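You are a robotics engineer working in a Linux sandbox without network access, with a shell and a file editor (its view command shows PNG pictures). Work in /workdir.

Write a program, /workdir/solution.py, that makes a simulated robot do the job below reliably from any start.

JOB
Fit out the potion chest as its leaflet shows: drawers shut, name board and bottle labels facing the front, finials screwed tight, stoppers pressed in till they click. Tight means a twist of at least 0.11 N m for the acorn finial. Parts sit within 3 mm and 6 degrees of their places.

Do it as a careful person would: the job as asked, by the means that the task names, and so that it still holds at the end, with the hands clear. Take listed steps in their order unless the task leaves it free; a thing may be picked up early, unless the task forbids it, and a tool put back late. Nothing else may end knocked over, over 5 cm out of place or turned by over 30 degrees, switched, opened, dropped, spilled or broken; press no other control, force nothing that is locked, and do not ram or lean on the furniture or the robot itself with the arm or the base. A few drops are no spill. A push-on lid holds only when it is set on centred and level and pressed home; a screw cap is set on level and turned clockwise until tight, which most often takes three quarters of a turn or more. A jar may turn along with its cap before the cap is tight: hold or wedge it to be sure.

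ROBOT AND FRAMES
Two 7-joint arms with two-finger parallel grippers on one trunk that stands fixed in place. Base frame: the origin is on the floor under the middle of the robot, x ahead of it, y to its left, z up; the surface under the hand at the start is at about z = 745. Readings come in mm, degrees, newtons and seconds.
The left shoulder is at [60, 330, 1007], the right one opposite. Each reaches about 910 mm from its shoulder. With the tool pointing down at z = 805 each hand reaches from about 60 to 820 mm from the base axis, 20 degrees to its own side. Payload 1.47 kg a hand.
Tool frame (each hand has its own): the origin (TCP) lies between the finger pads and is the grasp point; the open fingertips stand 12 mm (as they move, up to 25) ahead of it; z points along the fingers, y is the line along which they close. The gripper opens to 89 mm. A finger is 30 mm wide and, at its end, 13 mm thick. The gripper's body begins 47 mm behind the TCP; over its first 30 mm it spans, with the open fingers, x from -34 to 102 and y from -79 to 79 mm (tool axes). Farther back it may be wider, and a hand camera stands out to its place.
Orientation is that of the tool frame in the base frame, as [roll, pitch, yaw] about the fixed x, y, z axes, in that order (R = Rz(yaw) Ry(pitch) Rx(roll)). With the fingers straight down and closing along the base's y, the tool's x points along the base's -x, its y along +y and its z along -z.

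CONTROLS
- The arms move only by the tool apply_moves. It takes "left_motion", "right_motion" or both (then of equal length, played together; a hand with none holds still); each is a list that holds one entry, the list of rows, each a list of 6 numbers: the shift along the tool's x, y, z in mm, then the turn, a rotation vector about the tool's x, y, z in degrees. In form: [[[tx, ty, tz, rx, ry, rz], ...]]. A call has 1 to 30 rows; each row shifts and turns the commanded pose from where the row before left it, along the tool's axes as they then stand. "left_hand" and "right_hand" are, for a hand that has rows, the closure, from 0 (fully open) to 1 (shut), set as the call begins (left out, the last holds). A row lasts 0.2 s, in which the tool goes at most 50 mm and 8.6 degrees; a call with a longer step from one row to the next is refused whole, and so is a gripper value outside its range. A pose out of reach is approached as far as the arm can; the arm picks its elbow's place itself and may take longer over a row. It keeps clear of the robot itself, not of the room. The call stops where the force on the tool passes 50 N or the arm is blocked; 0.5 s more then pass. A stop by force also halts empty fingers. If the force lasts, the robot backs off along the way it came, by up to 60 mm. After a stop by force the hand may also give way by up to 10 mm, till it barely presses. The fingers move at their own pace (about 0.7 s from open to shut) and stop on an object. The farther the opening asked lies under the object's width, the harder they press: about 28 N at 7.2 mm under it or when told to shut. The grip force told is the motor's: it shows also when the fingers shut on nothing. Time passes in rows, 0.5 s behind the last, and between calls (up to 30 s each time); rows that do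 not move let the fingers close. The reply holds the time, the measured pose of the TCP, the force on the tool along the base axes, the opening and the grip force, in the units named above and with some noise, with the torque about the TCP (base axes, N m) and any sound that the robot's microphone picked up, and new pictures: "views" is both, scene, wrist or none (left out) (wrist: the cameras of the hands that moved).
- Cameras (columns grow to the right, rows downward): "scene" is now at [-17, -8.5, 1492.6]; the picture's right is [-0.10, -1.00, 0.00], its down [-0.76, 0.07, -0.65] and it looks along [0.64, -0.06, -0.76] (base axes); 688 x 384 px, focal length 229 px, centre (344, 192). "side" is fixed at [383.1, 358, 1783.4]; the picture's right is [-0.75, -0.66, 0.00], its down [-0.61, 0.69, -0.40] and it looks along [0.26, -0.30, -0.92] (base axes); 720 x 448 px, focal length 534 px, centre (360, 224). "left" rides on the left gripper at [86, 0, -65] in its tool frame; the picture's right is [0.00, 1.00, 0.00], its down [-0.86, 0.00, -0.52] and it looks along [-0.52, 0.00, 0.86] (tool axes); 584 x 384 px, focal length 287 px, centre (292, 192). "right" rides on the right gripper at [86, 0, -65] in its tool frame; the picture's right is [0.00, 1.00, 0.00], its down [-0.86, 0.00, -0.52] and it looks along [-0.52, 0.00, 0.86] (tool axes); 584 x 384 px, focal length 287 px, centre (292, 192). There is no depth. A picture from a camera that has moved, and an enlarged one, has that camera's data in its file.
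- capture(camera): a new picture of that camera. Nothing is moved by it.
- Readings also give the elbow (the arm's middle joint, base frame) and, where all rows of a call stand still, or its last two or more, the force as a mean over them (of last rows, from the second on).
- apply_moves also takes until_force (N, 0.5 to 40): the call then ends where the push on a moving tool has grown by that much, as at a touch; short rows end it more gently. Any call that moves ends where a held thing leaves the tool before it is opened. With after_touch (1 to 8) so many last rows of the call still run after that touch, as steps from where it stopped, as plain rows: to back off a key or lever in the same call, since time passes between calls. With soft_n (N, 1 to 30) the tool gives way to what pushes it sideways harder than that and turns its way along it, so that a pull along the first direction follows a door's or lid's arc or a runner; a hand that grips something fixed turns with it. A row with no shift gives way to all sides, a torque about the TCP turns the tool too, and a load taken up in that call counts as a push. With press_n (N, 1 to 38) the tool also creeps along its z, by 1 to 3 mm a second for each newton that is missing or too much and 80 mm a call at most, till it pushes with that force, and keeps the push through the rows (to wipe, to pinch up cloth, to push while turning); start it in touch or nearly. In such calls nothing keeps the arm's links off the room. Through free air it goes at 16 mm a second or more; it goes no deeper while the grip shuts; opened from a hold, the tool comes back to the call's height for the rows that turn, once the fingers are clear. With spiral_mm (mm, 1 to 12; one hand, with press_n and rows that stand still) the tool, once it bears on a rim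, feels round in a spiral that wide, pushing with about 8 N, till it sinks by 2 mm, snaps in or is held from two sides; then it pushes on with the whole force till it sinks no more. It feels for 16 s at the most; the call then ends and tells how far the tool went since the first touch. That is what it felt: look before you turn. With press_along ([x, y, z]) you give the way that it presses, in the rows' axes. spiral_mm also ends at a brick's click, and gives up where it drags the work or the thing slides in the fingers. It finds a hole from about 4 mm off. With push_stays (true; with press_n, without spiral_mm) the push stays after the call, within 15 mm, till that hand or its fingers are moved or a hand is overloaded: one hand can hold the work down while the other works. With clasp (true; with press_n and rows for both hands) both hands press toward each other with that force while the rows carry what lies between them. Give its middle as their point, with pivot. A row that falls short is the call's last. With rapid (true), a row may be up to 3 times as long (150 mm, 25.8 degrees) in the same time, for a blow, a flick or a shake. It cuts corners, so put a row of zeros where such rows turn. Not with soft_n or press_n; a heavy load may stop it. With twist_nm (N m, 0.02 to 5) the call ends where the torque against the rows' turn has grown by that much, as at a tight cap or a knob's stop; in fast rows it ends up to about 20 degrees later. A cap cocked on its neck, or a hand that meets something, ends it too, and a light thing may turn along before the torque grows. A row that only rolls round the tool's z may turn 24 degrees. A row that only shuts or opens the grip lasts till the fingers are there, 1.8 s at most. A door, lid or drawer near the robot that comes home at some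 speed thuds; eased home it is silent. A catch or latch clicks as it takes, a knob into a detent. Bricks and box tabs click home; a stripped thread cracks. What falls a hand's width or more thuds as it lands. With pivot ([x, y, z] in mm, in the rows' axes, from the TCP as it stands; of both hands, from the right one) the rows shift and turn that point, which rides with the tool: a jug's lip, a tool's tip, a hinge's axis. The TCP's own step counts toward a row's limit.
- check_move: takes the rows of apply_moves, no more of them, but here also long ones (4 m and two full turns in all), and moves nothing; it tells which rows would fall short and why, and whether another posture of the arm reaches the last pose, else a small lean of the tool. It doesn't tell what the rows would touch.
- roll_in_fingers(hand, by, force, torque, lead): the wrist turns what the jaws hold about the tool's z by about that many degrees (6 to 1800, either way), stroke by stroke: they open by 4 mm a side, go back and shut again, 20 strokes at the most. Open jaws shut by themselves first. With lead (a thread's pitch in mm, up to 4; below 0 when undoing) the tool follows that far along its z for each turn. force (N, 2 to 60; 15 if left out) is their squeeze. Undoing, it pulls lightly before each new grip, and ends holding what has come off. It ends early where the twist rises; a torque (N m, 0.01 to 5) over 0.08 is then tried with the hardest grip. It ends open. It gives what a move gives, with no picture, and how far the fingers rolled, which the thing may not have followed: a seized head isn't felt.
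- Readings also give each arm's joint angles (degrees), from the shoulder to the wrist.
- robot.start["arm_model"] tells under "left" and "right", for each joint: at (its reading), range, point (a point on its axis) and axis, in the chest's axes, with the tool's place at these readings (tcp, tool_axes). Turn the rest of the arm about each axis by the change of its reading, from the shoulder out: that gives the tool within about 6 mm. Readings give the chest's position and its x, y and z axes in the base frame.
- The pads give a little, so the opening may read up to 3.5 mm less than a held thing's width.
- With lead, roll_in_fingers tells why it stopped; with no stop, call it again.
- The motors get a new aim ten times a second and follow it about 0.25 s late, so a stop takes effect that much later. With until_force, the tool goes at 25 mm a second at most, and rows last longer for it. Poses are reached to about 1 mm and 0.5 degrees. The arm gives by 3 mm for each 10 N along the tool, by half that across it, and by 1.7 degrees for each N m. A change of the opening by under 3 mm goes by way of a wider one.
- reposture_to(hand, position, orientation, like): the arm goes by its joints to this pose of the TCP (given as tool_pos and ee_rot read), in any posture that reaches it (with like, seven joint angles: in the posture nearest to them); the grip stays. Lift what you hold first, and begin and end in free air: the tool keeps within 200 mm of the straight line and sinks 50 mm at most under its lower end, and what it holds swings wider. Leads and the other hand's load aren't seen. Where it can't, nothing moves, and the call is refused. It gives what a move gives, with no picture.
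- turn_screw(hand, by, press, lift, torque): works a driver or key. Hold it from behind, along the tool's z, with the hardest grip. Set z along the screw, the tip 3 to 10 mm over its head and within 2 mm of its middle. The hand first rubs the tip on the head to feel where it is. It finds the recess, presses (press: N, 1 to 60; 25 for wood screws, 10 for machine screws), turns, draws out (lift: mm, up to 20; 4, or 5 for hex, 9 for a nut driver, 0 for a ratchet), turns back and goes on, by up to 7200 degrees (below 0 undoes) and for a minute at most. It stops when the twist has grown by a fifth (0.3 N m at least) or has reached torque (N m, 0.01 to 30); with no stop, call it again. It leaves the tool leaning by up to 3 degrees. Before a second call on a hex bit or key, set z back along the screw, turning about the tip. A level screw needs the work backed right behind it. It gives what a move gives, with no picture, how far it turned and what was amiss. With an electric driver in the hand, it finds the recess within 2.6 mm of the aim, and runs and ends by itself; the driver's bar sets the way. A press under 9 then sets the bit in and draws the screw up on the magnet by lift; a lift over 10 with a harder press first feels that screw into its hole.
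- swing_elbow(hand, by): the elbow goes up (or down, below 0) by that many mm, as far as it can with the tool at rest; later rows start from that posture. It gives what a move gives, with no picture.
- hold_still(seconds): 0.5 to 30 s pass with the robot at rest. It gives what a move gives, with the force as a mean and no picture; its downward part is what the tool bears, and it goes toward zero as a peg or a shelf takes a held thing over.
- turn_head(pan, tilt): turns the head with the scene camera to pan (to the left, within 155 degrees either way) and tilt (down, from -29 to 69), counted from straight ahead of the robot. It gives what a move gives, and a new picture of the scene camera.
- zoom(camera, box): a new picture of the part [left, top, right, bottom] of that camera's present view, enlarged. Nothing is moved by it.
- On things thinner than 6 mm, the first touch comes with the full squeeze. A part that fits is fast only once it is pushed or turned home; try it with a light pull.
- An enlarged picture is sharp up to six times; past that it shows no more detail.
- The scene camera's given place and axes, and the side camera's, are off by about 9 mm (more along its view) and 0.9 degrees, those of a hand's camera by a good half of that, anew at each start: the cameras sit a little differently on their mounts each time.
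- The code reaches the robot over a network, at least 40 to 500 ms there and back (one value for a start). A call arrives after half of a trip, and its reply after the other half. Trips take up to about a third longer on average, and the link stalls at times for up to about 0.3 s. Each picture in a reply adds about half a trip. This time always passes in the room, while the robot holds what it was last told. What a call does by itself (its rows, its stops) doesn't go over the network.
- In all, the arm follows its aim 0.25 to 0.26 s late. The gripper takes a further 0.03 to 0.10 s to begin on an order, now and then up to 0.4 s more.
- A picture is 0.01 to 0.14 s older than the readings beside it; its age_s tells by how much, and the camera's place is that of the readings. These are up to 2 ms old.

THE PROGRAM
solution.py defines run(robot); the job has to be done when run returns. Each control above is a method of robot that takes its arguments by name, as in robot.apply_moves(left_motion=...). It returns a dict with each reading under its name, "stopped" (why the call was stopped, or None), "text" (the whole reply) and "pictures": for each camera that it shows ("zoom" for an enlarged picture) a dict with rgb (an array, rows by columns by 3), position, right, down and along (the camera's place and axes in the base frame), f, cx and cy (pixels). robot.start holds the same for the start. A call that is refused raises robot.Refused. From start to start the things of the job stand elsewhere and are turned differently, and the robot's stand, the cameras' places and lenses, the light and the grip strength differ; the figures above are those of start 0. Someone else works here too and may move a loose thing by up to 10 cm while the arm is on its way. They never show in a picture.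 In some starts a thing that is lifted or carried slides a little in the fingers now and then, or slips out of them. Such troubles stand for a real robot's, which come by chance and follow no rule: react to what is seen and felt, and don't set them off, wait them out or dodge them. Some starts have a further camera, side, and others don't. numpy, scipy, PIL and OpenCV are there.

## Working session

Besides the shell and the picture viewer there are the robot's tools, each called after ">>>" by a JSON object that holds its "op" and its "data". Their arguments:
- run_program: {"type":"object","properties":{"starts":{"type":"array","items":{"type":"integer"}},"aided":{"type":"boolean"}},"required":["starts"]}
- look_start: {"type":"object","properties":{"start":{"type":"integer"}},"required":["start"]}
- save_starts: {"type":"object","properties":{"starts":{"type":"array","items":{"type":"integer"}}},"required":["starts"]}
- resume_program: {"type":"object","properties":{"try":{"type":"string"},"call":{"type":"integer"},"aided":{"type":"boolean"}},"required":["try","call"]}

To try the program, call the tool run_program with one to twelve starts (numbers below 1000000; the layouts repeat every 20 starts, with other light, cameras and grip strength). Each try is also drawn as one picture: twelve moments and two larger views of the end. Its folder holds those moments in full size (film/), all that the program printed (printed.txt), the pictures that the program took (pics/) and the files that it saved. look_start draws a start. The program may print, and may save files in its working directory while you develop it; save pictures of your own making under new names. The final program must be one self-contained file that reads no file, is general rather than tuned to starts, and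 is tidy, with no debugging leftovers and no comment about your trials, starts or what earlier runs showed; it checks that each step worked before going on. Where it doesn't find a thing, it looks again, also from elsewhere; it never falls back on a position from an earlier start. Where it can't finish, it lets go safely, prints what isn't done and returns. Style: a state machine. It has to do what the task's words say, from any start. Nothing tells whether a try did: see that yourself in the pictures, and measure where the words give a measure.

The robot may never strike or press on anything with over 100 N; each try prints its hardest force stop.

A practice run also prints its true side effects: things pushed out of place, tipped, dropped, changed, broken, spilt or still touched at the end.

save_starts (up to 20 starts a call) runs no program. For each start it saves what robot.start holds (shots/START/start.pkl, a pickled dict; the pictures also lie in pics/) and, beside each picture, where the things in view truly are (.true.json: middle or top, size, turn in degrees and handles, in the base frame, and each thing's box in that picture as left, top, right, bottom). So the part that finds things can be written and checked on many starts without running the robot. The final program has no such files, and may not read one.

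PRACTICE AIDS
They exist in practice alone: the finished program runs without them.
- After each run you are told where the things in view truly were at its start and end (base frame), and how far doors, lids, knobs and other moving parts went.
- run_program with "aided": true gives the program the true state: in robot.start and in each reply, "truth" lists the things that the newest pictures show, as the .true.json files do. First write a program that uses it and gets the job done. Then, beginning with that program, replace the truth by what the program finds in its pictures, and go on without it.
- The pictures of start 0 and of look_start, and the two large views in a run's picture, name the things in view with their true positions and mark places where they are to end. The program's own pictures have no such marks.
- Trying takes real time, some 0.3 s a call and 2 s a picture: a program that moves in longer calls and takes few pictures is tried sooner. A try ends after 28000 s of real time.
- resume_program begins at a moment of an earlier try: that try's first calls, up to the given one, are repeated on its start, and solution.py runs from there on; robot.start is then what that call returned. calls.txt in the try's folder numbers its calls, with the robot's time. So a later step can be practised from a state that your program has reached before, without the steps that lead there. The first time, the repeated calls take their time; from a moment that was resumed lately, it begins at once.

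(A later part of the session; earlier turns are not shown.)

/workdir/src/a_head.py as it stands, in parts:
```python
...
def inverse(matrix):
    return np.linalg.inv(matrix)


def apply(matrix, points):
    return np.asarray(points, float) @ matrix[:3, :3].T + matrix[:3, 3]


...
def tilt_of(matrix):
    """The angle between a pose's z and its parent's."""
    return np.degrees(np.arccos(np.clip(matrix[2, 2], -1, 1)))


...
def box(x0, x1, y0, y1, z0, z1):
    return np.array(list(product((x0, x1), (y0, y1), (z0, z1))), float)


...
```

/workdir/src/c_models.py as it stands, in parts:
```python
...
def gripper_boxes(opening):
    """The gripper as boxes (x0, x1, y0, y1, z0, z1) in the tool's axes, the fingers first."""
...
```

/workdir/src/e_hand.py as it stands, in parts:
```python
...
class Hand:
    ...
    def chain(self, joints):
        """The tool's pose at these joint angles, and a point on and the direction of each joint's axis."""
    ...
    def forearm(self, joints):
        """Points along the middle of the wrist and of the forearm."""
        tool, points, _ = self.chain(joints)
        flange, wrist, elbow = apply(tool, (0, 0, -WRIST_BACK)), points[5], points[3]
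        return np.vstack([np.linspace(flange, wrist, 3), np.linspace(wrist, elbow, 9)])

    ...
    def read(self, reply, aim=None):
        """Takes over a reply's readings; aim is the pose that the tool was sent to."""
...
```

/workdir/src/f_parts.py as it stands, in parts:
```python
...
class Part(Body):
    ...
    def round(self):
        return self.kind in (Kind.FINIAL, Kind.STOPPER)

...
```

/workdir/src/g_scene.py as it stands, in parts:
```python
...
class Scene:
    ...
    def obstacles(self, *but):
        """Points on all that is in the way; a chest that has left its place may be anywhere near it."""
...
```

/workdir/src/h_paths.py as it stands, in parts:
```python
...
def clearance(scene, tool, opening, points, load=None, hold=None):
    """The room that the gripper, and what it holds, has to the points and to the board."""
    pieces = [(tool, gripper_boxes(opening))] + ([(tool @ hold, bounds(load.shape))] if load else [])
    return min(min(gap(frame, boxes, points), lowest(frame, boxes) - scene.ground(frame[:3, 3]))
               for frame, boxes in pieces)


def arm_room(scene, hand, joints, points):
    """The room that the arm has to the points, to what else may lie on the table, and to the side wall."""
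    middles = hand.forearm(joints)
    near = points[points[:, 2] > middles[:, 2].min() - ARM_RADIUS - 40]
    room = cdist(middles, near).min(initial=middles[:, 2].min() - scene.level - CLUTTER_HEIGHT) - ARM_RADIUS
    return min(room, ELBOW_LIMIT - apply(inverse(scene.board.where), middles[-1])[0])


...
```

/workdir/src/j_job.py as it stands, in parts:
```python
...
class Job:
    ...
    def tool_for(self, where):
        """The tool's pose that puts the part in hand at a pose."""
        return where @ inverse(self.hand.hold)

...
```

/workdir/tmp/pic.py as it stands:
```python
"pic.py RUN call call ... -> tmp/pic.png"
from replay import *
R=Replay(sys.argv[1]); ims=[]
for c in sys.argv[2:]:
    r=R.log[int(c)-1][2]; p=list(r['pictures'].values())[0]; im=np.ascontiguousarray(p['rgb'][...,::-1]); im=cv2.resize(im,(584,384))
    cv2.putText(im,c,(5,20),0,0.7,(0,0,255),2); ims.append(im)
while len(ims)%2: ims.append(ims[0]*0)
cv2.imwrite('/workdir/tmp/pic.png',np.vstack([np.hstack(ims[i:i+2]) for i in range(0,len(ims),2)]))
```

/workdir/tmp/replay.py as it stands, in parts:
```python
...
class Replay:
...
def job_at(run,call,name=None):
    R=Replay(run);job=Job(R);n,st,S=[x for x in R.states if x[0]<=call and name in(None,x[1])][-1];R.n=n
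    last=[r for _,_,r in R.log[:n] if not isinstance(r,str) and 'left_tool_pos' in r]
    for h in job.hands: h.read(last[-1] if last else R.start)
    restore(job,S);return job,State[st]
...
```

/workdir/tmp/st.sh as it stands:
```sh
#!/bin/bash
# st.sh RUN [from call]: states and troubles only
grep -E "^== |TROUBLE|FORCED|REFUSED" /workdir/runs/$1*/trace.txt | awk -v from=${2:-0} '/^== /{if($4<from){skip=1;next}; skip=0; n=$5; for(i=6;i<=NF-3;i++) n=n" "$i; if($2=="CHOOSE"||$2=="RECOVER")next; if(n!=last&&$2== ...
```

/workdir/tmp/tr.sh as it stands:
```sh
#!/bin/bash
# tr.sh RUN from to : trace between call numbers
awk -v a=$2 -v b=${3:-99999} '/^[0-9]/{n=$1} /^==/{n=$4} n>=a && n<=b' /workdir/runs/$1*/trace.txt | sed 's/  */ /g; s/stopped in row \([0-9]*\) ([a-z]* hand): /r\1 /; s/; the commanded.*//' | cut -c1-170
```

>>> {"op": "run_program", "data": {"starts": [188,170,176,183,191,197,181,174], "aided": true}}

```text
start 188: the program ran to its end; ended at 2804 s after 1050 calls; force stops 0; side effects: none; picture: runs/042_start188/film.png
truly, at the start (base frame, mm): potion chest middle [520.0, -80.0, 854.0], turned -90.0 degrees; pink chest drawer middle [319.0, 215.0, 773.0], turned -90.0 degrees; cream chest drawer middle [319.0, 120.0, 773.0], turned -90.0 degrees; blue chest drawer middle [319.0, 310.0, 773.0], turned -90.0 degrees; potions name board middle [552.0, 210.0, 783.0], turned -90.0 degrees; purple potion bottle middle [452.0, 240.0, 789.0], turned -65.0 degrees; teal potion bottle middle [477.0, 170.0, 789.0], turned -120.0 degrees; orange potion bottle middle [477.0, 310.0, 789.0], turned -105.0 degrees; red potion bottle middle [406.0, 172.0, 789.0], turned 50.0 degrees; acorn finial middle [447.0, 90.0, 770.0],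 turned 90.0 degrees; acorn finial middle [509.0, 82.0, 770.0], turned 140.0 degrees; cork stopper middle [282.0, 10.0, 770.0], turned 90.0 degrees; cork stopper middle [282.0, -50.0, 770.0], turned 90.0 degrees; cork stopper middle [282.0, -110.0, 770.0], turned 90.0 degrees; cork stopper middle [282.0, -170.0, 770.0], turned 90.0 degrees; chest leaflet middle [708.0, 246.0, 878.0], turned -92.0 degrees
truly, at the end (base frame, mm): potion chest middle [520.0, -79.0, 854.0], turned -90.0 degrees; pink chest drawer middle [511.0, -13.0, 789.0], turned -90.0 degrees; cream chest drawer middle [511.0, -79.0, 789.0], turned -90.0 degrees; blue chest drawer middle [511.0, -145.0, 789.0], turned -90.0 degrees; potions name board middle [558.0, -79.0, 931.0], turned -90.0 degrees; purple potion bottle middle [506.0, -5.0, 853.0], turned -91.0 degrees; teal potion bottle middle [506.0, -54.0, 853.0], turned -91.0 degrees; orange potion bottle middle [506.0, -104.0, 853.0], turned -89.0 degrees; red potion bottle middle [505.0, -154.0, 853.0], turned -91.0 degrees; acorn finial middle [558.0, 18.0, 961.0], turned 90.0 degrees; acorn finial middle [557.0, -177.0, 961.0], turned 138.0 degrees; cork stopper middle [505.0, -154.0, 892.0], turned -85.0 degrees; cork stopper middle [506.0, -104.0, 892.0], turned -89.0 degrees; cork stopper middle [506.0, -54.0, 892.0], turned -48.0 degrees; cork stopper middle [506.0, -5.0, 892.0], turned -76.0 degrees; folded green t-shirt middle [407.0, 505.0, 776.0], turned -89.0 degrees
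grasp: the fingers met something on their way down to the blue drawer
align: forced drop of purple bottle's stopper
approach: the purple bottle's stopper is not where it was
align: forced drop of teal bottle's stopper
approach: the teal bottle's stopper is not where it was
approach: the teal bottle's stopper is not where it was
approach: the teal bottle's stopper is not where it was
grasp: the fingers met something on their way down to the teal bottle's stopper
approach: the teal bottle's stopper is not where it was
grasp: the fingers met something on their way down to the teal bottle's stopper
align: forced drop of orange bottle's stopper
press: the orange bottle's stopper did not click
align: forced drop of red bottle's stopper
the chest is fitted out
real 2697 cpu 450 sim 2804 calls 1050

start 170: the program ran to its end; ended at 1663 s after 611 calls; force stops 0; side effects: stopper on the floor; picture: runs/042_start170/film.png
truly, at the start (base frame, mm): potion chest middle [675.0, -92.0, 854.0], turned -92.0 degrees; pink chest drawer middle [482.0, 208.0, 773.0], turned -92.0 degrees; cream chest drawer middle [480.0, 113.0, 773.0], turned -92.0 degrees; blue chest drawer middle [485.0, 303.0, 773.0], turned -92.0 degrees; potions name board middle [715.0, 197.0, 783.0], turned -92.0 degrees; purple potion bottle middle [615.0, 230.0, 789.0], turned -67.0 degrees; teal potion bottle middle [639.0, 159.0, 789.0], turned -122.0 degrees; orange potion bottle middle [656.0, 312.0, 789.0], turned -57.0 degrees; red potion bottle middle [573.0, 151.0, 789.0], turned -72.0 degrees; acorn finial middle [606.0, 80.0, 770.0], turned 88.0 degrees; acorn finial middle [681.0, 78.0, 770.0], turned 88.0 degrees; cork stopper middle [439.0, 4.0, 770.0],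 turned 88.0 degrees; cork stopper middle [438.0, -56.0, 770.0], turned 88.0 degrees; cork stopper middle [436.0, -116.0, 770.0], turned 88.0 degrees; cork stopper middle [435.0, -176.0, 770.0], turned 88.0 degrees; chest project board middle [576.0, 51.0, 755.0], turned -92.0 degrees
truly, at the end (base frame, mm): potion chest middle [574.0, -110.0, 854.0], turned -93.0 degrees; pink chest drawer middle [568.0, -44.0, 789.0], turned -93.0 degrees; cream chest drawer middle [565.0, -110.0, 789.0], turned -93.0 degrees; blue chest drawer middle [562.0, -176.0, 789.0], turned -93.0 degrees; potions name board middle [612.0, -112.0, 931.0], turned -93.0 degrees; purple potion bottle middle [563.0, -35.0, 853.0], turned -92.0 degrees; teal potion bottle middle [560.0, -85.0, 853.0], turned -93.0 degrees; orange potion bottle middle [558.0, -135.0, 853.0], turned -94.0 degrees; red potion bottle middle [556.0, -185.0, 853.0], turned -93.0 degrees; acorn finial middle [616.0, -15.0, 961.0], turned 86.0 degrees; acorn finial middle [607.0, -209.0, 961.0], turned 20.0 degrees; cork stopper middle [439.0, 4.0, 770.0], turned 88.0 degrees; cork stopper middle [438.0, -56.0, 770.0], turned 88.0 degrees; cork stopper middle [436.0, -116.0, 770.0], turned 88.0 degrees; cork stopper middle [-205.0, -479.0, 11.0], turned 149.0 degrees; folded green t-shirt middle [557.0, 506.0, 776.0], turned -89.0 degrees
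insert: the purple bottle sticks on its way in
insert: the purple bottle sticks on its way in
align: forced drop of purple bottle's stopper
not found: purple bottle's stopper
not done: purple bottle's stopper, teal bottle's stopper, orange bottle's stopper, red bottle's stopper
real 1812 cpu 260 sim 1663 calls 611

start 176: the program ran to its end; ended at 2849 s after 1077 calls; force stops 6, the hardest at 60 N; side effects: stopper on the floor; picture: runs/042_start176/film.png
truly, at the start (base frame, mm): potion chest middle [526.0, -155.0, 854.0], turned -90.0 degrees; pink chest drawer middle [324.0, 139.0, 773.0], turned -90.0 degrees; cream chest drawer middle [325.0, 44.0, 773.0], turned -90.0 degrees; blue chest drawer middle [324.0, 234.0, 773.0], turned -90.0 degrees; potions name board middle [557.0, 135.0, 783.0], turned -90.0 degrees; purple potion bottle middle [457.0, 165.0, 789.0], turned -65.0 degrees; teal potion bottle middle [482.0, 95.0, 789.0], turned -120.0 degrees; orange potion bottle middle [482.0, 235.0, 789.0], turned -105.0 degrees; red potion bottle middle [417.0, 85.0, 789.0], turned -70.0 degrees; acorn finial middle [454.0, -2.0, 770.0], turned 152.0 degrees; acorn finial middle [527.0, 15.0, 770.0], turned 90.0 degrees; cork stopper middle [287.0, -66.0, 770.0], turned 90.0 degrees; cork stopper middle [288.0, -126.0, 770.0], turned 90.0 degrees; cork stopper middle [288.0, -186.0, 770.0], turned 90.0 degrees; cork stopper middle [288.0, -246.0, 770.0], turned 90.0 degrees; chest project board middle [422.0, -15.0, 755.0], turned -90.0 degrees
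truly, at the end (base frame, mm): potion chest middle [526.0, -154.0, 854.0], turned -90.0 degrees; pink chest drawer middle [517.0, -88.0, 789.0], turned -90.0 degrees; cream chest drawer middle [517.0, -154.0, 789.0], turned -90.0 degrees; blue chest drawer middle [517.0, -220.0, 789.0], turned -90.0 degrees; potions name board middle [564.0, -153.0, 931.0], turned -90.0 degrees; purple potion bottle middle [512.0, -79.0, 853.0], turned -90.0 degrees; teal potion bottle middle [512.0, -129.0, 853.0], turned -89.0 degrees; orange potion bottle middle [511.0, -179.0, 853.0], turned -90.0 degrees; red potion bottle middle [511.0, -228.0, 853.0], turned -91.0 degrees; acorn finial middle [564.0, -56.0, 961.0], turned 128.0 degrees; acorn finial middle [564.0, -251.0, 961.0], turned 37.0 degrees; cork stopper middle [512.0, -129.0, 892.0], turned 35.0 degrees; cork stopper middle [298.0, -75.0, 13.0], turned -4.0 degrees; cork stopper middle [512.0, -79.0, 892.0], turned 39.0 degrees; cork stopper middle [511.0, -179.0, 892.0], turned -150.0 degrees; purple t-shirt middle [431.0, -488.0, 783.0]
align: forced drop of purple bottle's stopper
align: forced drop of teal bottle's stopper
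align: forced drop of orange bottle's stopper
unload: the right arm was stopped on its way
set_down: the orange bottle's stopper does not sit in the fingers as it did
align: forced drop of red bottle's stopper
approach: the red bottle's stopper is not where it was
approach: the red bottle's stopper is not where it was
approach: the right arm was stopped on its way
approach: the right arm was stopped on its way
approach: the right arm was stopped on its way
approach: the right arm was stopped on its way
approach: the right arm was stopped on its way
approach: the red bottle's stopper is not where it was
search: there is no clear way for the right hand
not found: red bottle's stopper
not done: red bottle's stopper
real 3064 cpu 656 sim 2849 calls 1077

start 183: the program ran to its end; ended at 2174 s after 902 calls; force stops 0; side effects: stopper on the floor; picture: runs/042_start183/film.png
truly, at the start (base frame, mm): potion chest middle [574.0, -281.0, 854.0], turned -88.0 degrees; pink chest drawer middle [366.0, 8.0, 773.0], turned -88.0 degrees; cream chest drawer middle [368.0, -87.0, 773.0], turned -88.0 degrees; blue chest drawer middle [363.0, 103.0, 773.0], turned -88.0 degrees; potions name board middle [598.0, 10.0, 783.0], turned -88.0 degrees; purple potion bottle middle [495.0, 24.0, 789.0], turned 154.0 degrees; teal potion bottle middle [524.0, -32.0, 789.0], turned -118.0 degrees; orange potion bottle middle [520.0, 108.0, 789.0], turned -103.0 degrees; red potion bottle middle [460.0, -44.0, 789.0], turned -68.0 degrees; acorn finial middle [509.0, -125.0, 770.0], turned -73.0 degrees; acorn finial middle [572.0, -111.0, 770.0], turned 92.0 degrees; cork stopper middle [334.0, -198.0, 770.0], turned 92.0 degrees; cork stopper middle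 [336.0, -258.0, 770.0], turned 92.0 degrees; cork stopper middle [337.0, -318.0, 770.0], turned 92.0 degrees; cork stopper middle [339.0, -378.0, 770.0], turned 92.0 degrees; chest project board middle [467.0, -144.0, 755.0], turned -88.0 degrees
truly, at the end (base frame, mm): potion chest middle [584.0, -288.0, 854.0], turned -93.0 degrees; pink chest drawer middle [578.0, -222.0, 789.0], turned -93.0 degrees; cream chest drawer middle [575.0, -288.0, 789.0], turned -93.0 degrees; blue chest drawer middle [572.0, -354.0, 789.0], turned -93.0 degrees; potions name board middle [622.0, -291.0, 931.0], turned -93.0 degrees; purple potion bottle middle [573.0, -212.0, 853.0], turned -93.0 degrees; teal potion bottle middle [570.0, -263.0, 853.0], turned -93.0 degrees; orange potion bottle middle [568.0, -313.0, 853.0], turned -93.0 degrees; red potion bottle middle [566.0, -362.0, 853.0], turned -94.0 degrees; acorn finial middle [627.0, -193.0, 961.0], turned -100.0 degrees; acorn finial middle [617.0, -387.0, 961.0], turned -76.0 degrees; cork stopper middle [573.0, -212.0, 892.0], turned -126.0 degrees; cork stopper middle [570.0, -263.0, 892.0], turned -87.0 degrees; cork stopper middle [133.0, -698.0, 11.0], turned 180.0 degrees; cork stopper middle [339.0, -378.0, 770.0], turned 92.0 degrees; gibbous moon middle [342.0, 570.0, 751.0], turned -50.0 degrees
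align: forced drop of purple bottle's stopper
insert: the purple bottle's stopper does not go in
insert: the purple bottle's stopper does not go in
press: the purple bottle's stopper did not click
align: forced drop of teal bottle's stopper
align: forced drop of orange bottle's stopper
approach: the orange bottle's stopper is not where it was
approach: the orange bottle's stopper is not where it was
approach: the orange bottle's stopper is not where it was
not found: orange bottle's stopper
not done: orange bottle's stopper, red bottle's stopper
real 2426 cpu 380 sim 2174 calls 902

start 191: the program ran to its end; ended at 1440 s after 528 calls; force stops 0; side effects: none; picture: runs/042_start191/film.png
truly, at the start (base frame, mm): potion chest middle [518.0, -237.0, 854.0], turned -90.0 degrees; pink chest drawer middle [315.0, 57.0, 773.0], turned -90.0 degrees; cream chest drawer middle [316.0, -38.0, 773.0], turned -90.0 degrees; blue chest drawer middle [337.0, 167.0, 773.0], turned 131.0 degrees; potions name board middle [548.0, 54.0, 783.0], turned -90.0 degrees; purple potion bottle middle [448.0, 83.0, 789.0], turned -65.0 degrees; teal potion bottle middle [473.0, 13.0, 789.0], turned -120.0 degrees; orange potion bottle middle [487.0, 156.0, 789.0], turned 94.0 degrees; red potion bottle middle [408.0, 2.0, 789.0], turned -70.0 degrees; acorn finial middle [444.0, -67.0, 770.0], turned 90.0 degrees; acorn finial middle [507.0, -60.0, 770.0], turned -160.0 degrees; cork stopper middle [279.0, -149.0, 770.0], turned 90.0 degrees; cork stopper middle [280.0, -209.0, 770.0], turned 90.0 degrees; cork stopper middle [280.0, -269.0, 770.0], turned 90.0 degrees; cork stopper middle [281.0, -329.0, 770.0], turned 90.0 degrees; chest project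 board middle [414.0, -97.0, 755.0], turned -90.0 degrees
truly, at the end (base frame, mm): potion chest middle [520.0, -235.0, 854.0], turned -89.0 degrees; pink chest drawer middle [510.0, -168.0, 789.0], turned -89.0 degrees; cream chest drawer middle [511.0, -234.0, 789.0], turned -89.0 degrees; blue chest drawer middle [513.0, -301.0, 789.0], turned -89.0 degrees; potions name board middle [558.0, -234.0, 931.0], turned -89.0 degrees; purple potion bottle middle [504.0, -160.0, 853.0], turned -89.0 degrees; teal potion bottle middle [505.0, -210.0, 853.0], turned -91.0 degrees; orange potion bottle middle [506.0, -260.0, 853.0], turned -88.0 degrees; red potion bottle middle [507.0, -310.0, 853.0], turned -90.0 degrees; acorn finial middle [556.0, -136.0, 961.0], turned 92.0 degrees; acorn finial middle [560.0, -331.0, 961.0], turned 66.0 degrees; cork stopper middle [459.0, -229.0, 764.0], turned -23.0 degrees; cork stopper middle [505.0, -210.0, 892.0], turned -107.0 degrees; cork stopper middle [309.0, -262.0, 767.0], turned 78.0 degrees; cork stopper middle [447.0, -253.0, 764.0], turned 25.0 degrees; purple t-shirt middle [431.0, -588.0, 783.0]
align: forced drop of purple bottle's stopper
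align: forced drop of teal bottle's stopper
align: forced drop of orange bottle's stopper
align: forced drop of red bottle's stopper
there is no way to fit the purple bottle's stopper
not done: purple bottle's stopper, orange bottle's stopper, red bottle's stopper
real 1568 cpu 159 sim 1440 calls 528

start 197: the program ran to its end; ended at 1973 s after 753 calls; force stops 0; side effects: none; picture: runs/042_start197/film.png
truly, at the start (base frame, mm): potion chest middle [518.0, -90.0, 854.0], turned -89.0 degrees; pink chest drawer middle [314.0, 203.0, 773.0], turned -89.0 degrees; cream chest drawer middle [315.0, 108.0, 773.0], turned -89.0 degrees; blue chest drawer middle [314.0, 298.0, 773.0], turned -89.0 degrees; potions name board middle [547.0, 200.0, 783.0], turned -89.0 degrees; purple potion bottle middle [447.0, 229.0, 789.0], turned -64.0 degrees; teal potion bottle middle [478.0, 179.0, 789.0], turned -21.0 degrees; orange potion bottle middle [482.0, 283.0, 789.0], turned 124.0 degrees; red potion bottle middle [407.0, 149.0, 789.0], turned -69.0 degrees; acorn finial middle [459.0, 74.0, 770.0], turned 151.0 degrees; acorn finial middle [518.0, 80.0, 770.0], turned 91.0 degrees; cork stopper middle [279.0, -3.0, 770.0], turned 91.0 degrees; cork stopper middle [280.0, -63.0, 770.0], turned 91.0 degrees; cork stopper middle [280.0, -123.0, 770.0], turned 91.0 degrees; cork stopper middle [281.0, -183.0, 770.0], turned 91.0 degrees; chest project board middle [413.0, 49.0, 755.0], turned -89.0 degrees
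truly, at the end (base frame, mm): potion chest middle [518.0, -90.0, 854.0], turned -89.0 degrees; pink chest drawer middle [508.0, -24.0, 789.0], turned -89.0 degrees; cream chest drawer middle [509.0, -91.0, 789.0], turned -89.0 degrees; blue chest drawer middle [510.0, -157.0, 789.0], turned -89.0 degrees; potions name board middle [556.0, -90.0, 931.0], turned -89.0 degrees; purple potion bottle middle [503.0, -16.0, 853.0], turned -90.0 degrees; teal potion bottle middle [503.0, -65.0, 853.0], turned -89.0 degrees; orange potion bottle middle [504.0, -116.0, 853.0], turned -88.0 degrees; red potion bottle middle [504.0, -165.0, 853.0], turned -91.0 degrees; acorn finial middle [555.0, 7.0, 961.0], turned 152.0 degrees; acorn finial middle [557.0, -187.0, 961.0], turned 56.0 degrees; cork stopper middle [504.0, -116.0, 892.0], turned -175.0 degrees; cork stopper middle [503.0, -65.0, 892.0], turned 73.0 degrees; cork stopper middle [504.0, -165.0, 892.0], turned -122.0 degrees; cork stopper middle [503.0, -16.0, 892.0], turned 68.0 degrees; folded green t-shirt middle [407.0, 505.0, 776.0], turned -89.0 degrees
align: forced drop of purple bottle's stopper
insert: the purple bottle's stopper does not go in
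align: forced drop of teal bottle's stopper
align: forced drop of orange bottle's stopper
align: forced drop of red bottle's stopper
the chest is fitted out
real 1922 cpu 215 sim 1973 calls 753

start 181: the program ran to its end; ended at 1723 s after 595 calls; force stops 0; side effects: none; picture: runs/042_start181/film.png
truly, at the start (base frame, mm): potion chest middle [514.0, -278.0, 854.0], turned -90.0 degrees; pink chest drawer middle [315.0, 18.0, 773.0], turned -90.0 degrees; cream chest drawer middle [315.0, -77.0, 773.0], turned -90.0 degrees; blue chest drawer middle [316.0, 113.0, 773.0], turned -90.0 degrees; potions name board middle [548.0, 12.0, 783.0], turned -90.0 degrees; purple potion bottle middle [448.0, 42.0, 789.0], turned -65.0 degrees; teal potion bottle middle [490.0, -37.0, 789.0], turned 173.0 degrees; orange potion bottle middle [489.0, 104.0, 789.0], turned -65.0 degrees; red potion bottle middle [407.0, -37.0, 789.0], turned -70.0 degrees; acorn finial middle [462.0, -111.0, 770.0], turned 153.0 degrees; acorn finial middle [517.0, -108.0, 770.0], turned 90.0 degrees; cork stopper middle [276.0, -186.0, 770.0], turned 90.0 degrees; cork stopper middle [276.0, -246.0, 770.0], turned 90.0 degrees; cork stopper middle [276.0, -306.0, 770.0], turned 90.0 degrees; cork stopper middle [275.0, -366.0, 770.0], turned 90.0 degrees; chest project board middle [412.0, -137.0, 755.0], turned -90.0 degrees
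truly, at the end (base frame, mm): potion chest middle [515.0, -276.0, 854.0], turned -90.0 degrees; pink chest drawer middle [506.0, -210.0, 789.0], turned -90.0 degrees; cream chest drawer middle [506.0, -276.0, 789.0], turned -90.0 degrees; blue chest drawer middle [506.0, -342.0, 789.0], turned -90.0 degrees; potions name board middle [553.0, -277.0, 931.0], turned -90.0 degrees; purple potion bottle middle [501.0, -202.0, 853.0], turned -90.0 degrees; teal potion bottle middle [501.0, -251.0, 853.0], turned -91.0 degrees; orange potion bottle middle [500.0, -302.0, 853.0], turned -90.0 degrees; red potion bottle middle [500.0, -351.0, 853.0], turned -91.0 degrees; acorn finial middle [553.0, -179.0, 961.0], turned 146.0 degrees; acorn finial middle [552.0, -374.0, 961.0], turned -83.0 degrees; cork stopper middle [501.0, -202.0, 892.0], turned -61.0 degrees; cork stopper middle [501.0, -251.0, 892.0], turned -125.0 degrees; cork stopper middle [500.0, -302.0, 892.0], turned -96.0 degrees; cork stopper middle [500.0, -351.0, 892.0], turned 4.0 degrees; half moon middle [372.0, 503.0, 751.0], turned -65.0 degrees
align: forced drop of purple bottle's stopper
align: forced drop of teal bottle's stopper
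align: forced drop of orange bottle's stopper
align: forced drop of red bottle's stopper
the chest is fitted out
real 1641 cpu 142 sim 1723 calls 595

start 174: the program ran to its end; ended at 1987 s after 755 calls; force stops 0; side effects: none; picture: runs/042_start174/film.png
truly, at the start (base frame, mm): potion chest middle [520.0, -230.0, 854.0], turned -90.0 degrees; pink chest drawer middle [319.0, 65.0, 773.0], turned -90.0 degrees; cream chest drawer middle [335.0, -34.0, 773.0], turned 157.0 degrees; blue chest drawer middle [319.0, 160.0, 773.0], turned -90.0 degrees; potions name board middle [552.0, 60.0, 783.0], turned -90.0 degrees; purple potion bottle middle [445.0, 93.0, 789.0], turned 165.0 degrees; teal potion bottle middle [477.0, 20.0, 789.0], turned -120.0 degrees; orange potion bottle middle [477.0, 160.0, 789.0], turned -105.0 degrees; red potion bottle middle [422.0, -1.0, 789.0], turned 19.0 degrees; acorn finial middle [447.0, -60.0, 770.0], turned 90.0 degrees; acorn finial middle [513.0, -44.0, 770.0], turned 131.0 degrees; cork stopper middle [282.0, -140.0, 770.0], turned 90.0 degrees; cork stopper middle [282.0, -200.0, 770.0], turned 90.0 degrees; cork stopper middle [282.0, -260.0, 770.0], turned 90.0 degrees; cork stopper middle [282.0, -320.0, 770.0], turned 90.0 degrees; chest project board middle [417.0, -90.0, 755.0], turned -90.0 degrees
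truly, at the end (base frame, mm): potion chest middle [523.0, -229.0, 854.0], turned -90.0 degrees; pink chest drawer middle [514.0, -162.0, 789.0], turned -90.0 degrees; cream chest drawer middle [514.0, -229.0, 789.0], turned -90.0 degrees; blue chest drawer middle [514.0, -295.0, 789.0], turned -90.0 degrees; potions name board middle [561.0, -228.0, 931.0], turned -90.0 degrees; purple potion bottle middle [508.0, -154.0, 853.0], turned -93.0 degrees; teal potion bottle middle [508.0, -204.0, 853.0], turned -92.0 degrees; orange potion bottle middle [508.0, -254.0, 853.0], turned -88.0 degrees; red potion bottle middle [509.0, -304.0, 853.0], turned -90.0 degrees; acorn finial middle [560.0, -131.0, 961.0], turned 72.0 degrees; acorn finial middle [561.0, -326.0, 961.0], turned -7.0 degrees; cork stopper middle [508.0, -154.0, 892.0], turned 4.0 degrees; cork stopper middle [509.0, -304.0, 892.0], turned -10.0 degrees; cork stopper middle [508.0, -204.0, 892.0], turned 135.0 degrees; cork stopper middle [508.0, -254.0, 892.0], turned 55.0 degrees; purple t-shirt middle [431.0, -588.0, 783.0]
lift: the teal bottle slipped out of the fingers
align: forced drop of purple bottle's stopper
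press: the purple bottle's stopper did not click
align: forced drop of teal bottle's stopper
align: forced drop of orange bottle's stopper
align: the orange bottle's stopper does not sit in the fingers as it did
align: forced drop of red bottle's stopper
the chest is fitted out
real 1924 cpu 198 sim 1987 calls 755
```

```bash
cd /workdir/tmp; ./st.sh 042_start176 560; grep -n "TROUBLE" -B3 ../runs/042_start176/trace.txt | grep -A1 -E "repos" | sed 's/  */ /g' | cut -c1-330 | head -40
```

```text
[orange bottle's stopper] APP560l GRA LIF UNL SEA APP580r GRA LIF UNL <TROUBLE the right arm was stopped on its way> SET <TROUBLE the orange bottle's stopper does not sit in the fingers as it did> UNL SEA APP601r GRA LIF ALI INS APP632l GRA PRE CHE 
[red bottle's stopper] APP650r GRA LIF <FORCED DROP red bottle's stopper> SEA APP713r <TROUBLE the red bottle's stopper is not where it was> SEA APP770r <TROUBLE the red bottle's stopper is not where it was> SEA APP891r <TROUBLE the right arm was stopped on its way> APP899r <TROUBLE the right arm was stopped on its way> APP903r <TROUBLE the right arm was stopped on its way> APP908r <TROUBLE the right arm was stopped on its way> APP912r <TROUBLE the right arm was stopped on its way> APP916r <TROUBLE the red bottle's stopper is not where it was> SEA <TROUBLE there is no clear way for the right hand> SEA GIV FIN 
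1043-590 1493s repos r [ 385.8 -118.2 863.7] F [-0.4 -0.4 0.2] w 26.5 J7 33.8 ['stops so far: 1, the hardest at 50 N', 'stopped (right hand): the force on the tool passed its limit at 50 N (']
1044: TROUBLE the right arm was stopped on its way
--
1307-772 1949s repos r [ 289.4 -191.5 872.2] F [ 0.4 -0.5 -0.4] w 28.5 J7 -63.0 ['stops so far: 1, the hardest at 50 N']
1308-773 capture right 
--
1444-895 2331s repos r [ 731.9 -100. 1052.6] F [ 0.2 -0.3 -0.4] w 28.7 J7 139.8 ['stops so far: 1, the hardest at 50 N']
1445-896 2333s repos r [746.2 -95. 954.7] F [-0.1 -0.4 0. ] w 28.7 J7 129.0 ['stops so far: 1, the hardest at 50 N']
1446-897 2334s repos r [750. -95. 930.3] F [ 0.4 -0.1 1.3] w 28.7 J7 128.2 ['stops so far: 2, the hardest at 50 N', 'stopped (right hand): the force on the tool passed its limit at 50 N (']
1447: TROUBLE the right arm was stopped on its way
--
1454-901 2345s repos r [752.1 -92.9 925.1] F [ 0. -0.3 -0.9] w 34.7 J7 128.1 ['stops so far: 3, the hardest at 50 N', 'stopped (right hand): the force on the tool passed its limit at 50 N (']
1455: TROUBLE the right arm was stopped on its way
--
1462-905 2356s repos r [746.5 -94.4 917.6] F [-2.8 -0.1 5.7] w 29.1 J7 126.6 ['stops so far: 3, the hardest at 50 N']
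1463-906 2357s repos r [746.9 -89.5 909.8] F [-3.4 -1.3 2. ] w 35.8 J7 123.6 ['stops so far: 4, the hardest at 60 N', 'stopped (right hand): the force on the tool passed its limit at 60 N (']
1464: TROUBLE the right arm was stopped on its way
--
1471-910 2368s repos r [750.5 -89.8 924.5] F [-2.3 -0.5 2.9] w 29.2 J7 126.2 ['stops so far: 5, the hardest at 60 N', 'stopped (right hand): the force on the tool passed its limit at 50 N (']
1472: TROUBLE the right arm was stopped on its way
--
1479-914 2379s repos r [751.7 -90.3 925.8] F [-2.1 0.7 0.9] w 29.0 J7 126.8 ['stops so far: 6, the hardest at 60 N', 'stopped (right hand): the force on the tool passed its limit at 50 N (']
1480: TROUBLE the right arm was stopped on its way
--
1488-919 2392s repos r [746.7 -94.6 856. ] F [ 0. -0.7 -0.4] w 29.2 J7 124.8 ['stops so far: 6, the hardest at 60 N']
1489-920 capture right 
```

```bash
cd /workdir/tmp; ./tr.sh 042_start176 578 600 | cut -c1-190; ./tr.sh 042_start176 888 897 | grep -v " fit " | cut -c1-150; python pic.py 042_start176 583 588 890 920; python - <<'EOF'
from replay import *
job,st=job_at('042_start176',892,'APPROACH'); sc=job.scene; print(apply(inverse(sc.board.where),job.part.middle),job.part.middle,tilt_of(job.part.where))
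job,st=job_at('042_start176',589,'UNLOAD'); sc=job.scene; print(job.part.middle,tilt_of(job.part.where),job.plan.spot, 180-tilt_of(job.tool_for(job.plan.spot)))
print([(p.name,p.middle) for p in sc.parts[10:]])
EOF
```

```text
578 1454s repos r [ 376.6 -357.3 1004. ] F [ 0.8 -0.2 0.8] w 89.0 J7 -134.8 
579 1455s repos r [ 335.5 -215.7 914. ] F [-1. 0. 0.1] w 89.0 J7 -141.3 
580 capture right 
 fit orange bottle's stopper 0.68 [-1.5 -0.26 -0. ] [ 0. -0. -1.14] @ [ 412.76 -193.48 767.46] -1.1
 fit orange bottle's stopper 1.31 [0.11 0. 0.39] [ 0. 2.24 -0. ] @ [ 417.59 -189.78 764.61] -137.2
 fit orange bottle's stopper 1.04 [-1.62 -0.06 -0.11] [ 0. 11.77 -6.26] @ [ 417.41 -189.97 764.84] -163.3
 fit orange bottle's stopper 0.66 [ 1.16 -0.38 -0.72] [-0. -2.78 1.48] @ [292.28 -60.69 776.84] 33.1
== CHOOSE call 580 orange bottle's stopper right cpu 170
== APPROACH call 580 orange bottle's stopper right cpu 177
581 1472s apply r [ 335.6 -216. 914. ] F [ 0. -0.5 0.2] w 35.1 J7 -141.5 
582 1477s repos r [ 413.3 -194. 863.1] F [ 0.1 0.2 -0.4] w 35.1 J7 90.5 
583 capture right 
 fit orange bottle's stopper 1.36 [0.55 0. 0.43] [ 0. 0.25 -0. ] @ [ 417.48 -190.47 764.61] -137.5
== GRASP call 583 orange bottle's stopper right cpu 177
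584 1479s apply r [ 413.4 -193.7 863.2] F [-1. 0.5 -0.5] w 35.1 J7 90.7 
585 1483s apply r [ 413. -194.1 785.7] F [0.2 0.5 0.1] w 35.1 J7 39.7 3.0 
586 capture right [('cork stopper', [418.0, -190.0, 765.0], -138.0, 90)] 
 fit orange bottle's stopper 0.88 [-2.36 -0. 0.03] [0. 2.1 0. ] @ [ 419.25 -188.9 764.61] -139.6
587 1484s apply r [ 414.6 -192.2 784.9] F [0.1 0.3 0.2] w 35.1 J7 37.3 
588 1486s apply r [ 414.6 -192.2 784.8] F [-0.5 -0.2 0.1] w 26.5 J7 37.4 
== LIFT call 588 orange bottle's stopper right cpu 178
589 1490s apply r [ 414.9 -192.5 862.1] F [-1.1 0.8 -0.3] w 26.5 J7 90.8 12 
== UNLOAD call 589 orange bottle's stopper right cpu 178
590 1493s repos r [ 385.8 -118.2 863.7] F [-0.4 -0.4 0.2] w 26.5 J7 33.8 ['stops so far: 1, the hardest at 50 N', 'stopped (right hand): the force on the tool passed its 
 TROUBLE the right arm was stopped on its way
== RECOVER call 590 orange bottle's stopper right cpu 178
591 1496s apply r [ 386.9 -117.5 923.5] F [ 0. 0.8 -0.8] w 26.5 J7 37.9 12 ['stops so far: 1, the hardest at 50 N']
== CHOOSE call 591 orange bottle's stopper right cpu 178
== SET_DOWN call 591 orange bottle's stopper right cpu 178
592 1498s repos r [ 382.6 -121. 912.7] F [-0.4 0.2 -0.3] w 26.5 J7 67.6 ['stops so far: 1, the hardest at 50 N']
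593 capture right [('cork stopper', [382.0, -117.0, 892.0], -78.0, 90)] 
 fit orange bottle's stopper -0.67 [-0.07 -0.05 0.06] [0. 0. 0.] @ [ 382.44 -114.95 842.75] -79.7
 fit orange bottle's stopper -0.68 [-0.15 -0.02 0.07] [-0. 0. -0.03] @ [ 382.43 -114.87 842.72] -79.7
 TROUBLE the orange bottle's stopper does not sit in the fingers as it did
== RECOVER call 593 orange bottle's stopper right cpu 179
== CHOOSE call 593 orange bottle's stopper right cpu 179
== UNLOAD call 593 orange bottle's stopper right cpu 179
594 1500s repos r [ 382.7 -120.9 932.7] F [-0.1 -0.8 -0.5] w 26.5 J7 70.2 ['stops so far: 1, the hardest at 50 N']
595 1506s apply r [ 383.3 -119.5 813.7] F [ 0.4 0. -1.2] w 26.5 J7 51.1 3.0 ['stops so far: 1, the hardest at 50 N']
596 1509s apply r [ 383.5 -119.5 784.7] F [-0.9 -0.2 0.7] w 26.5 J7 45.1 3.0 ['stops so far: 1, the hardest at 50 N', 'r9 TOUCH
597 1510s apply r [ 382.2 -119.3 784.8] F [1. 0. 0.] w 36.5 J7 45.1 ['stops so far: 1, the hardest at 50 N']
598 1512s apply r [ 382.7 -119.7 862.4] F [ 0.4 -0.3 0.5] w 36.5 J7 60.1 ['stops so far: 1, the hardest at 50 N']
== CHOOSE call 598 orange bottle's stopper right cpu 179
== SEARCH call 598 orange bottle's stopper right cpu 179
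599 1514s apply r [ 382.7 -119.7 862.4] F [ 0. -0.3 -0.3] w 88.7 J7 60.1 ['stops so far: 1, the hardest at 50 N']
600 1518s repos r [ 267.7 -101.1 831.2] F [-0.3 -0.3 -0.2] w 88.7 J7 -99.8 ['stops so far: 1, the hardest at 50 N']
888 capture right 
889 2313s apply r [286.4 -66.9 943.4] F [-0.2 -0.2 0.3] w 88.9 J7 -33.6 ['stops so far: 1, the hardest at 50 N']
890 2315s repos r [440.8 99.8 946.1] F [0.4 0.6 0.3] w 88.9 J7 -28.2 ['stops so far: 1, the hardest at 50 N']
891 capture right 
== CHOOSE call 891 red bottle's stopper right cpu 491
== APPROACH call 891 red bottle's stopper right cpu 494
892 2325s apply r [440.3 99.5 945.6] F [-0.2 0.4 0.6] w 28.7 J7 -28.2 ['stops so far: 1, the hardest at 50 N']
893 2326s repos r [440.2 99.9 999.2] F [ 0. 0.4 -0.2] w 28.7 J7 -29.1 ['stops so far: 1, the hardest at 50 N']
894 2327s repos r [ 440.1 99.7 1054.1] F [0.4 0.7 0. ] w 28.7 J7 -30.4 ['stops so far: 1, the hardest at 50 N']
895 2331s repos r [ 731.9 -100. 1052.6] F [ 0.2 -0.3 -0.4] w 28.7 J7 139.8 ['stops so far: 1, the hardest at 50 N']
896 2333s repos r [746.2 -95. 954.7] F [-0.1 -0.4 0. ] w 28.7 J7 129.0 ['stops so far: 1, the hardest at 50 N']
897 2334s repos r [750. -95. 930.3] F [ 0.4 -0.1 1.3] w 28.7 J7 128.2 ['stops so far: 2, the hardest at 50 N', 'stopped (right hand): the force on the
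 TROUBLE the right arm was stopped on its way
== RECOVER call 897 red bottle's stopper right cpu 495
[ 78.13 325.36   1.42] [747.64 -92.65 755.61] 90.0
[ 419.55 -189.2   841.91] 89.99998114077238 [[  -0.68   -0.     -0.73  432.27]
 [   0.73   -0.     -0.68 -186.19]
 [   0.     -1.      0.    764.69]
 [   0.      0.      0.      1.  ]] 34.00012430474328
[("purple bottle's stopper", array([510.73, -79.59, 892.84])), ("teal bottle's stopper", array([ 510.73, -129.89,  892.52])), ("orange bottle's stopper", array([ 419.55, -189.2 ,  841.91])), ("red bottle's stopper", array([ 286.86, -126.85,  769.96]))]Traceback (most recent call last):
  File "/workdir/tmp/pic.py", line 5, in <module>
    r=R.log[int(c)-1][2]; p=list(r['pictures'].values())[0]; im=np.ascontiguousarray(p['rgb'][...,::-1]); im=cv2.resize(im,(584,384))
                            ~~~~~~~~~~~~~~~~~~~~~~~~~~~~^^^
IndexError: list index out of range
```

View /workdir/tmp/pic.png

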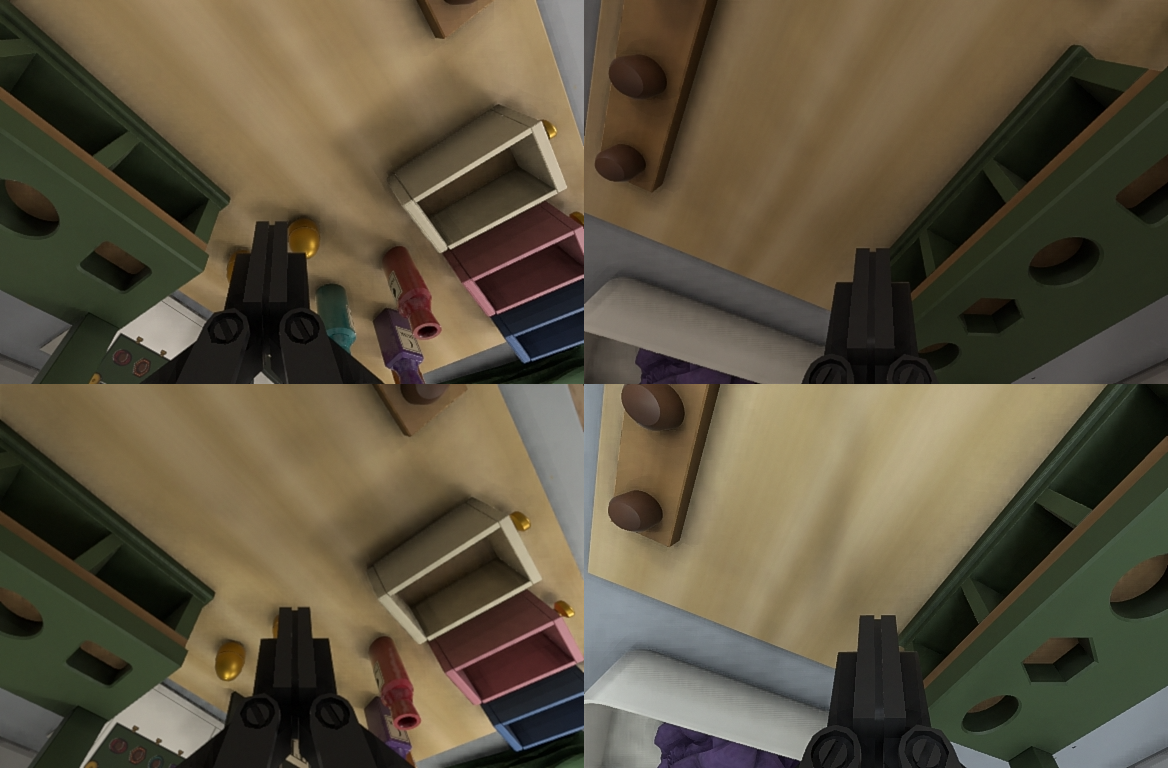

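```bash
cd /workdir/tmp; python pic.py 042_start176 586 593 891 920; python - <<'EOF'
from replay import *
R=Replay('042_start176')
job,st=job_at('042_start176',589,'UNLOAD'); sc=job.scene; h=job.hand
for c in (582,584,585,588,589,590,591,592):
    n,kw,r=R.log[c-1]; print(c,n[:5],np.array(r['right_joint angles']),r['right_tool_pos'],r['right_ee_rot'],np.round(kw.get('like',[])),np.round(kw.get('position',[])))
print([l for l in R.log[589][2]['text'].split('\n') if 'stopped' in l])
pts=sc.obstacles(job.part)
a=np.array(R.log[588][2]['right_joint angles']); b=np.array(R.log[589][1]['like'])
for J in list(np.linspace(a,b,6))+[np.array(R.log[589][2]['right_joint angles'])]:
    t=h.chain(J)[0]; print(t[:3,3],round(clearance(sc,t,26,pts)),round(arm_room(sc,h,J,pts)))
B=inverse(sc.board.where)
for c in (897,901,906,910,914,919):
    h.read(R.log[c-1][2]) if not h.load else None
    h.load=None; h.read(R.log[c-1][2])
    corners=np.vstack([box(*b) for b in gripper_boxes(h.opening)]); P=apply(B@h.tool,corners); i=P[:,1].argmax()
    print(c,apply(B,h.tool[:3,3]),P[i],corners[i],apply(B,h.forearm(h.joints))[:,1].max())
EOF
```

```text
582 repos [ 24.1 -17.6   1.8 162.3  75.6  10.2  90.5] [413.3, -194.0, 863.1] [-179.9, 33.9, -137.0] [ 26. -18.   0. 162.  76.   9.  91.] [ 413. -194.  863.]
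584 apply [ 24.3 -17.5   2.  162.2  76.1   9.7  90.7] [413.4, -193.7, 863.2] [-179.9, 33.9, -137.4] [] []
585 apply [ 23.7   1.5   0.1 153.  123.9  12.4  39.7] [413.0, -194.1, 785.7] [-179.9, 33.9, -137.4] [] []
588 apply [ 24.    2.2   0.2 152.  128.4  11.4  37.4] [414.6, -192.2, 784.8] [-179.9, 34.0, -139.4] [] []
589 apply [ 26.  -16.6   1.8 161.8  78.8   7.6  90.8] [414.9, -192.5, 862.1] [-179.9, 34.0, -139.4] [] []
590 repos [ 23.3   9.1  -4.4 125.3  27.6  70.9  33.8] [385.8, -118.2, 863.7] [-179.0, 33.6, -29.8] [ 36. -10.   0. 147. -47.  50. -63.] [ 419. -191.  883.]
591 apply [ 22.8   3.9  -4.5 121.4  25.9  79.2  37.9] [386.9, -117.5, 923.5] [-179.0, 33.7, -29.9] [] []
592 repos [ 16.1 -14.2   1.  146.   44.3  53.   67.6] [382.6, -121.0, 912.7] [-179.8, 34.0, -79.5] [ 17. -14.   0. 146.  44.  53.  68.] [ 383. -121.  913.]
['stopped (right hand): the force on the tool passed its limit at 50 N (the readings are from after the stop); the commanded pose is now the measured one']
[ 414.68 -192.36  861.8 ] 34 182
[ 406.55 -139.88  868.09] 40 185
[ 384.36 -115.96  862.77] 35 198
[ 369.8  -124.77  854.67] 38 206
[ 379.76 -156.32  857.09] 40 212
[ 419.02 -190.71  882.88] 38 203
[ 385.88 -117.88  864.19] 0 65
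897 [ 80.57 327.71 176.11] [127.51 403.5  220.71] [ -9. -89. -44.] 291.0988005546494
901 [ 78.47 329.81 170.91] [125.13 406.03 215.09] [ -9. -89. -44.] 295.4372487520784
906 [ 75.05 324.62 155.61] [121.99 400.7  199.73] [ -9. -89. -44.] 284.81494694465835
910 [ 75.36 328.22 170.31] [121.97 403.52 216.08] [ -9. -89. -44.] 287.0107530405237
914 [ 75.87 329.42 171.61] [122.03 405.72 216.16] [ -9. -89. -44.] 292.83262118042853
919 [ 80.12 324.41 101.81] [127.13 400.25 146.26] [ -9. -89. -44.] 288.0826384405043
```

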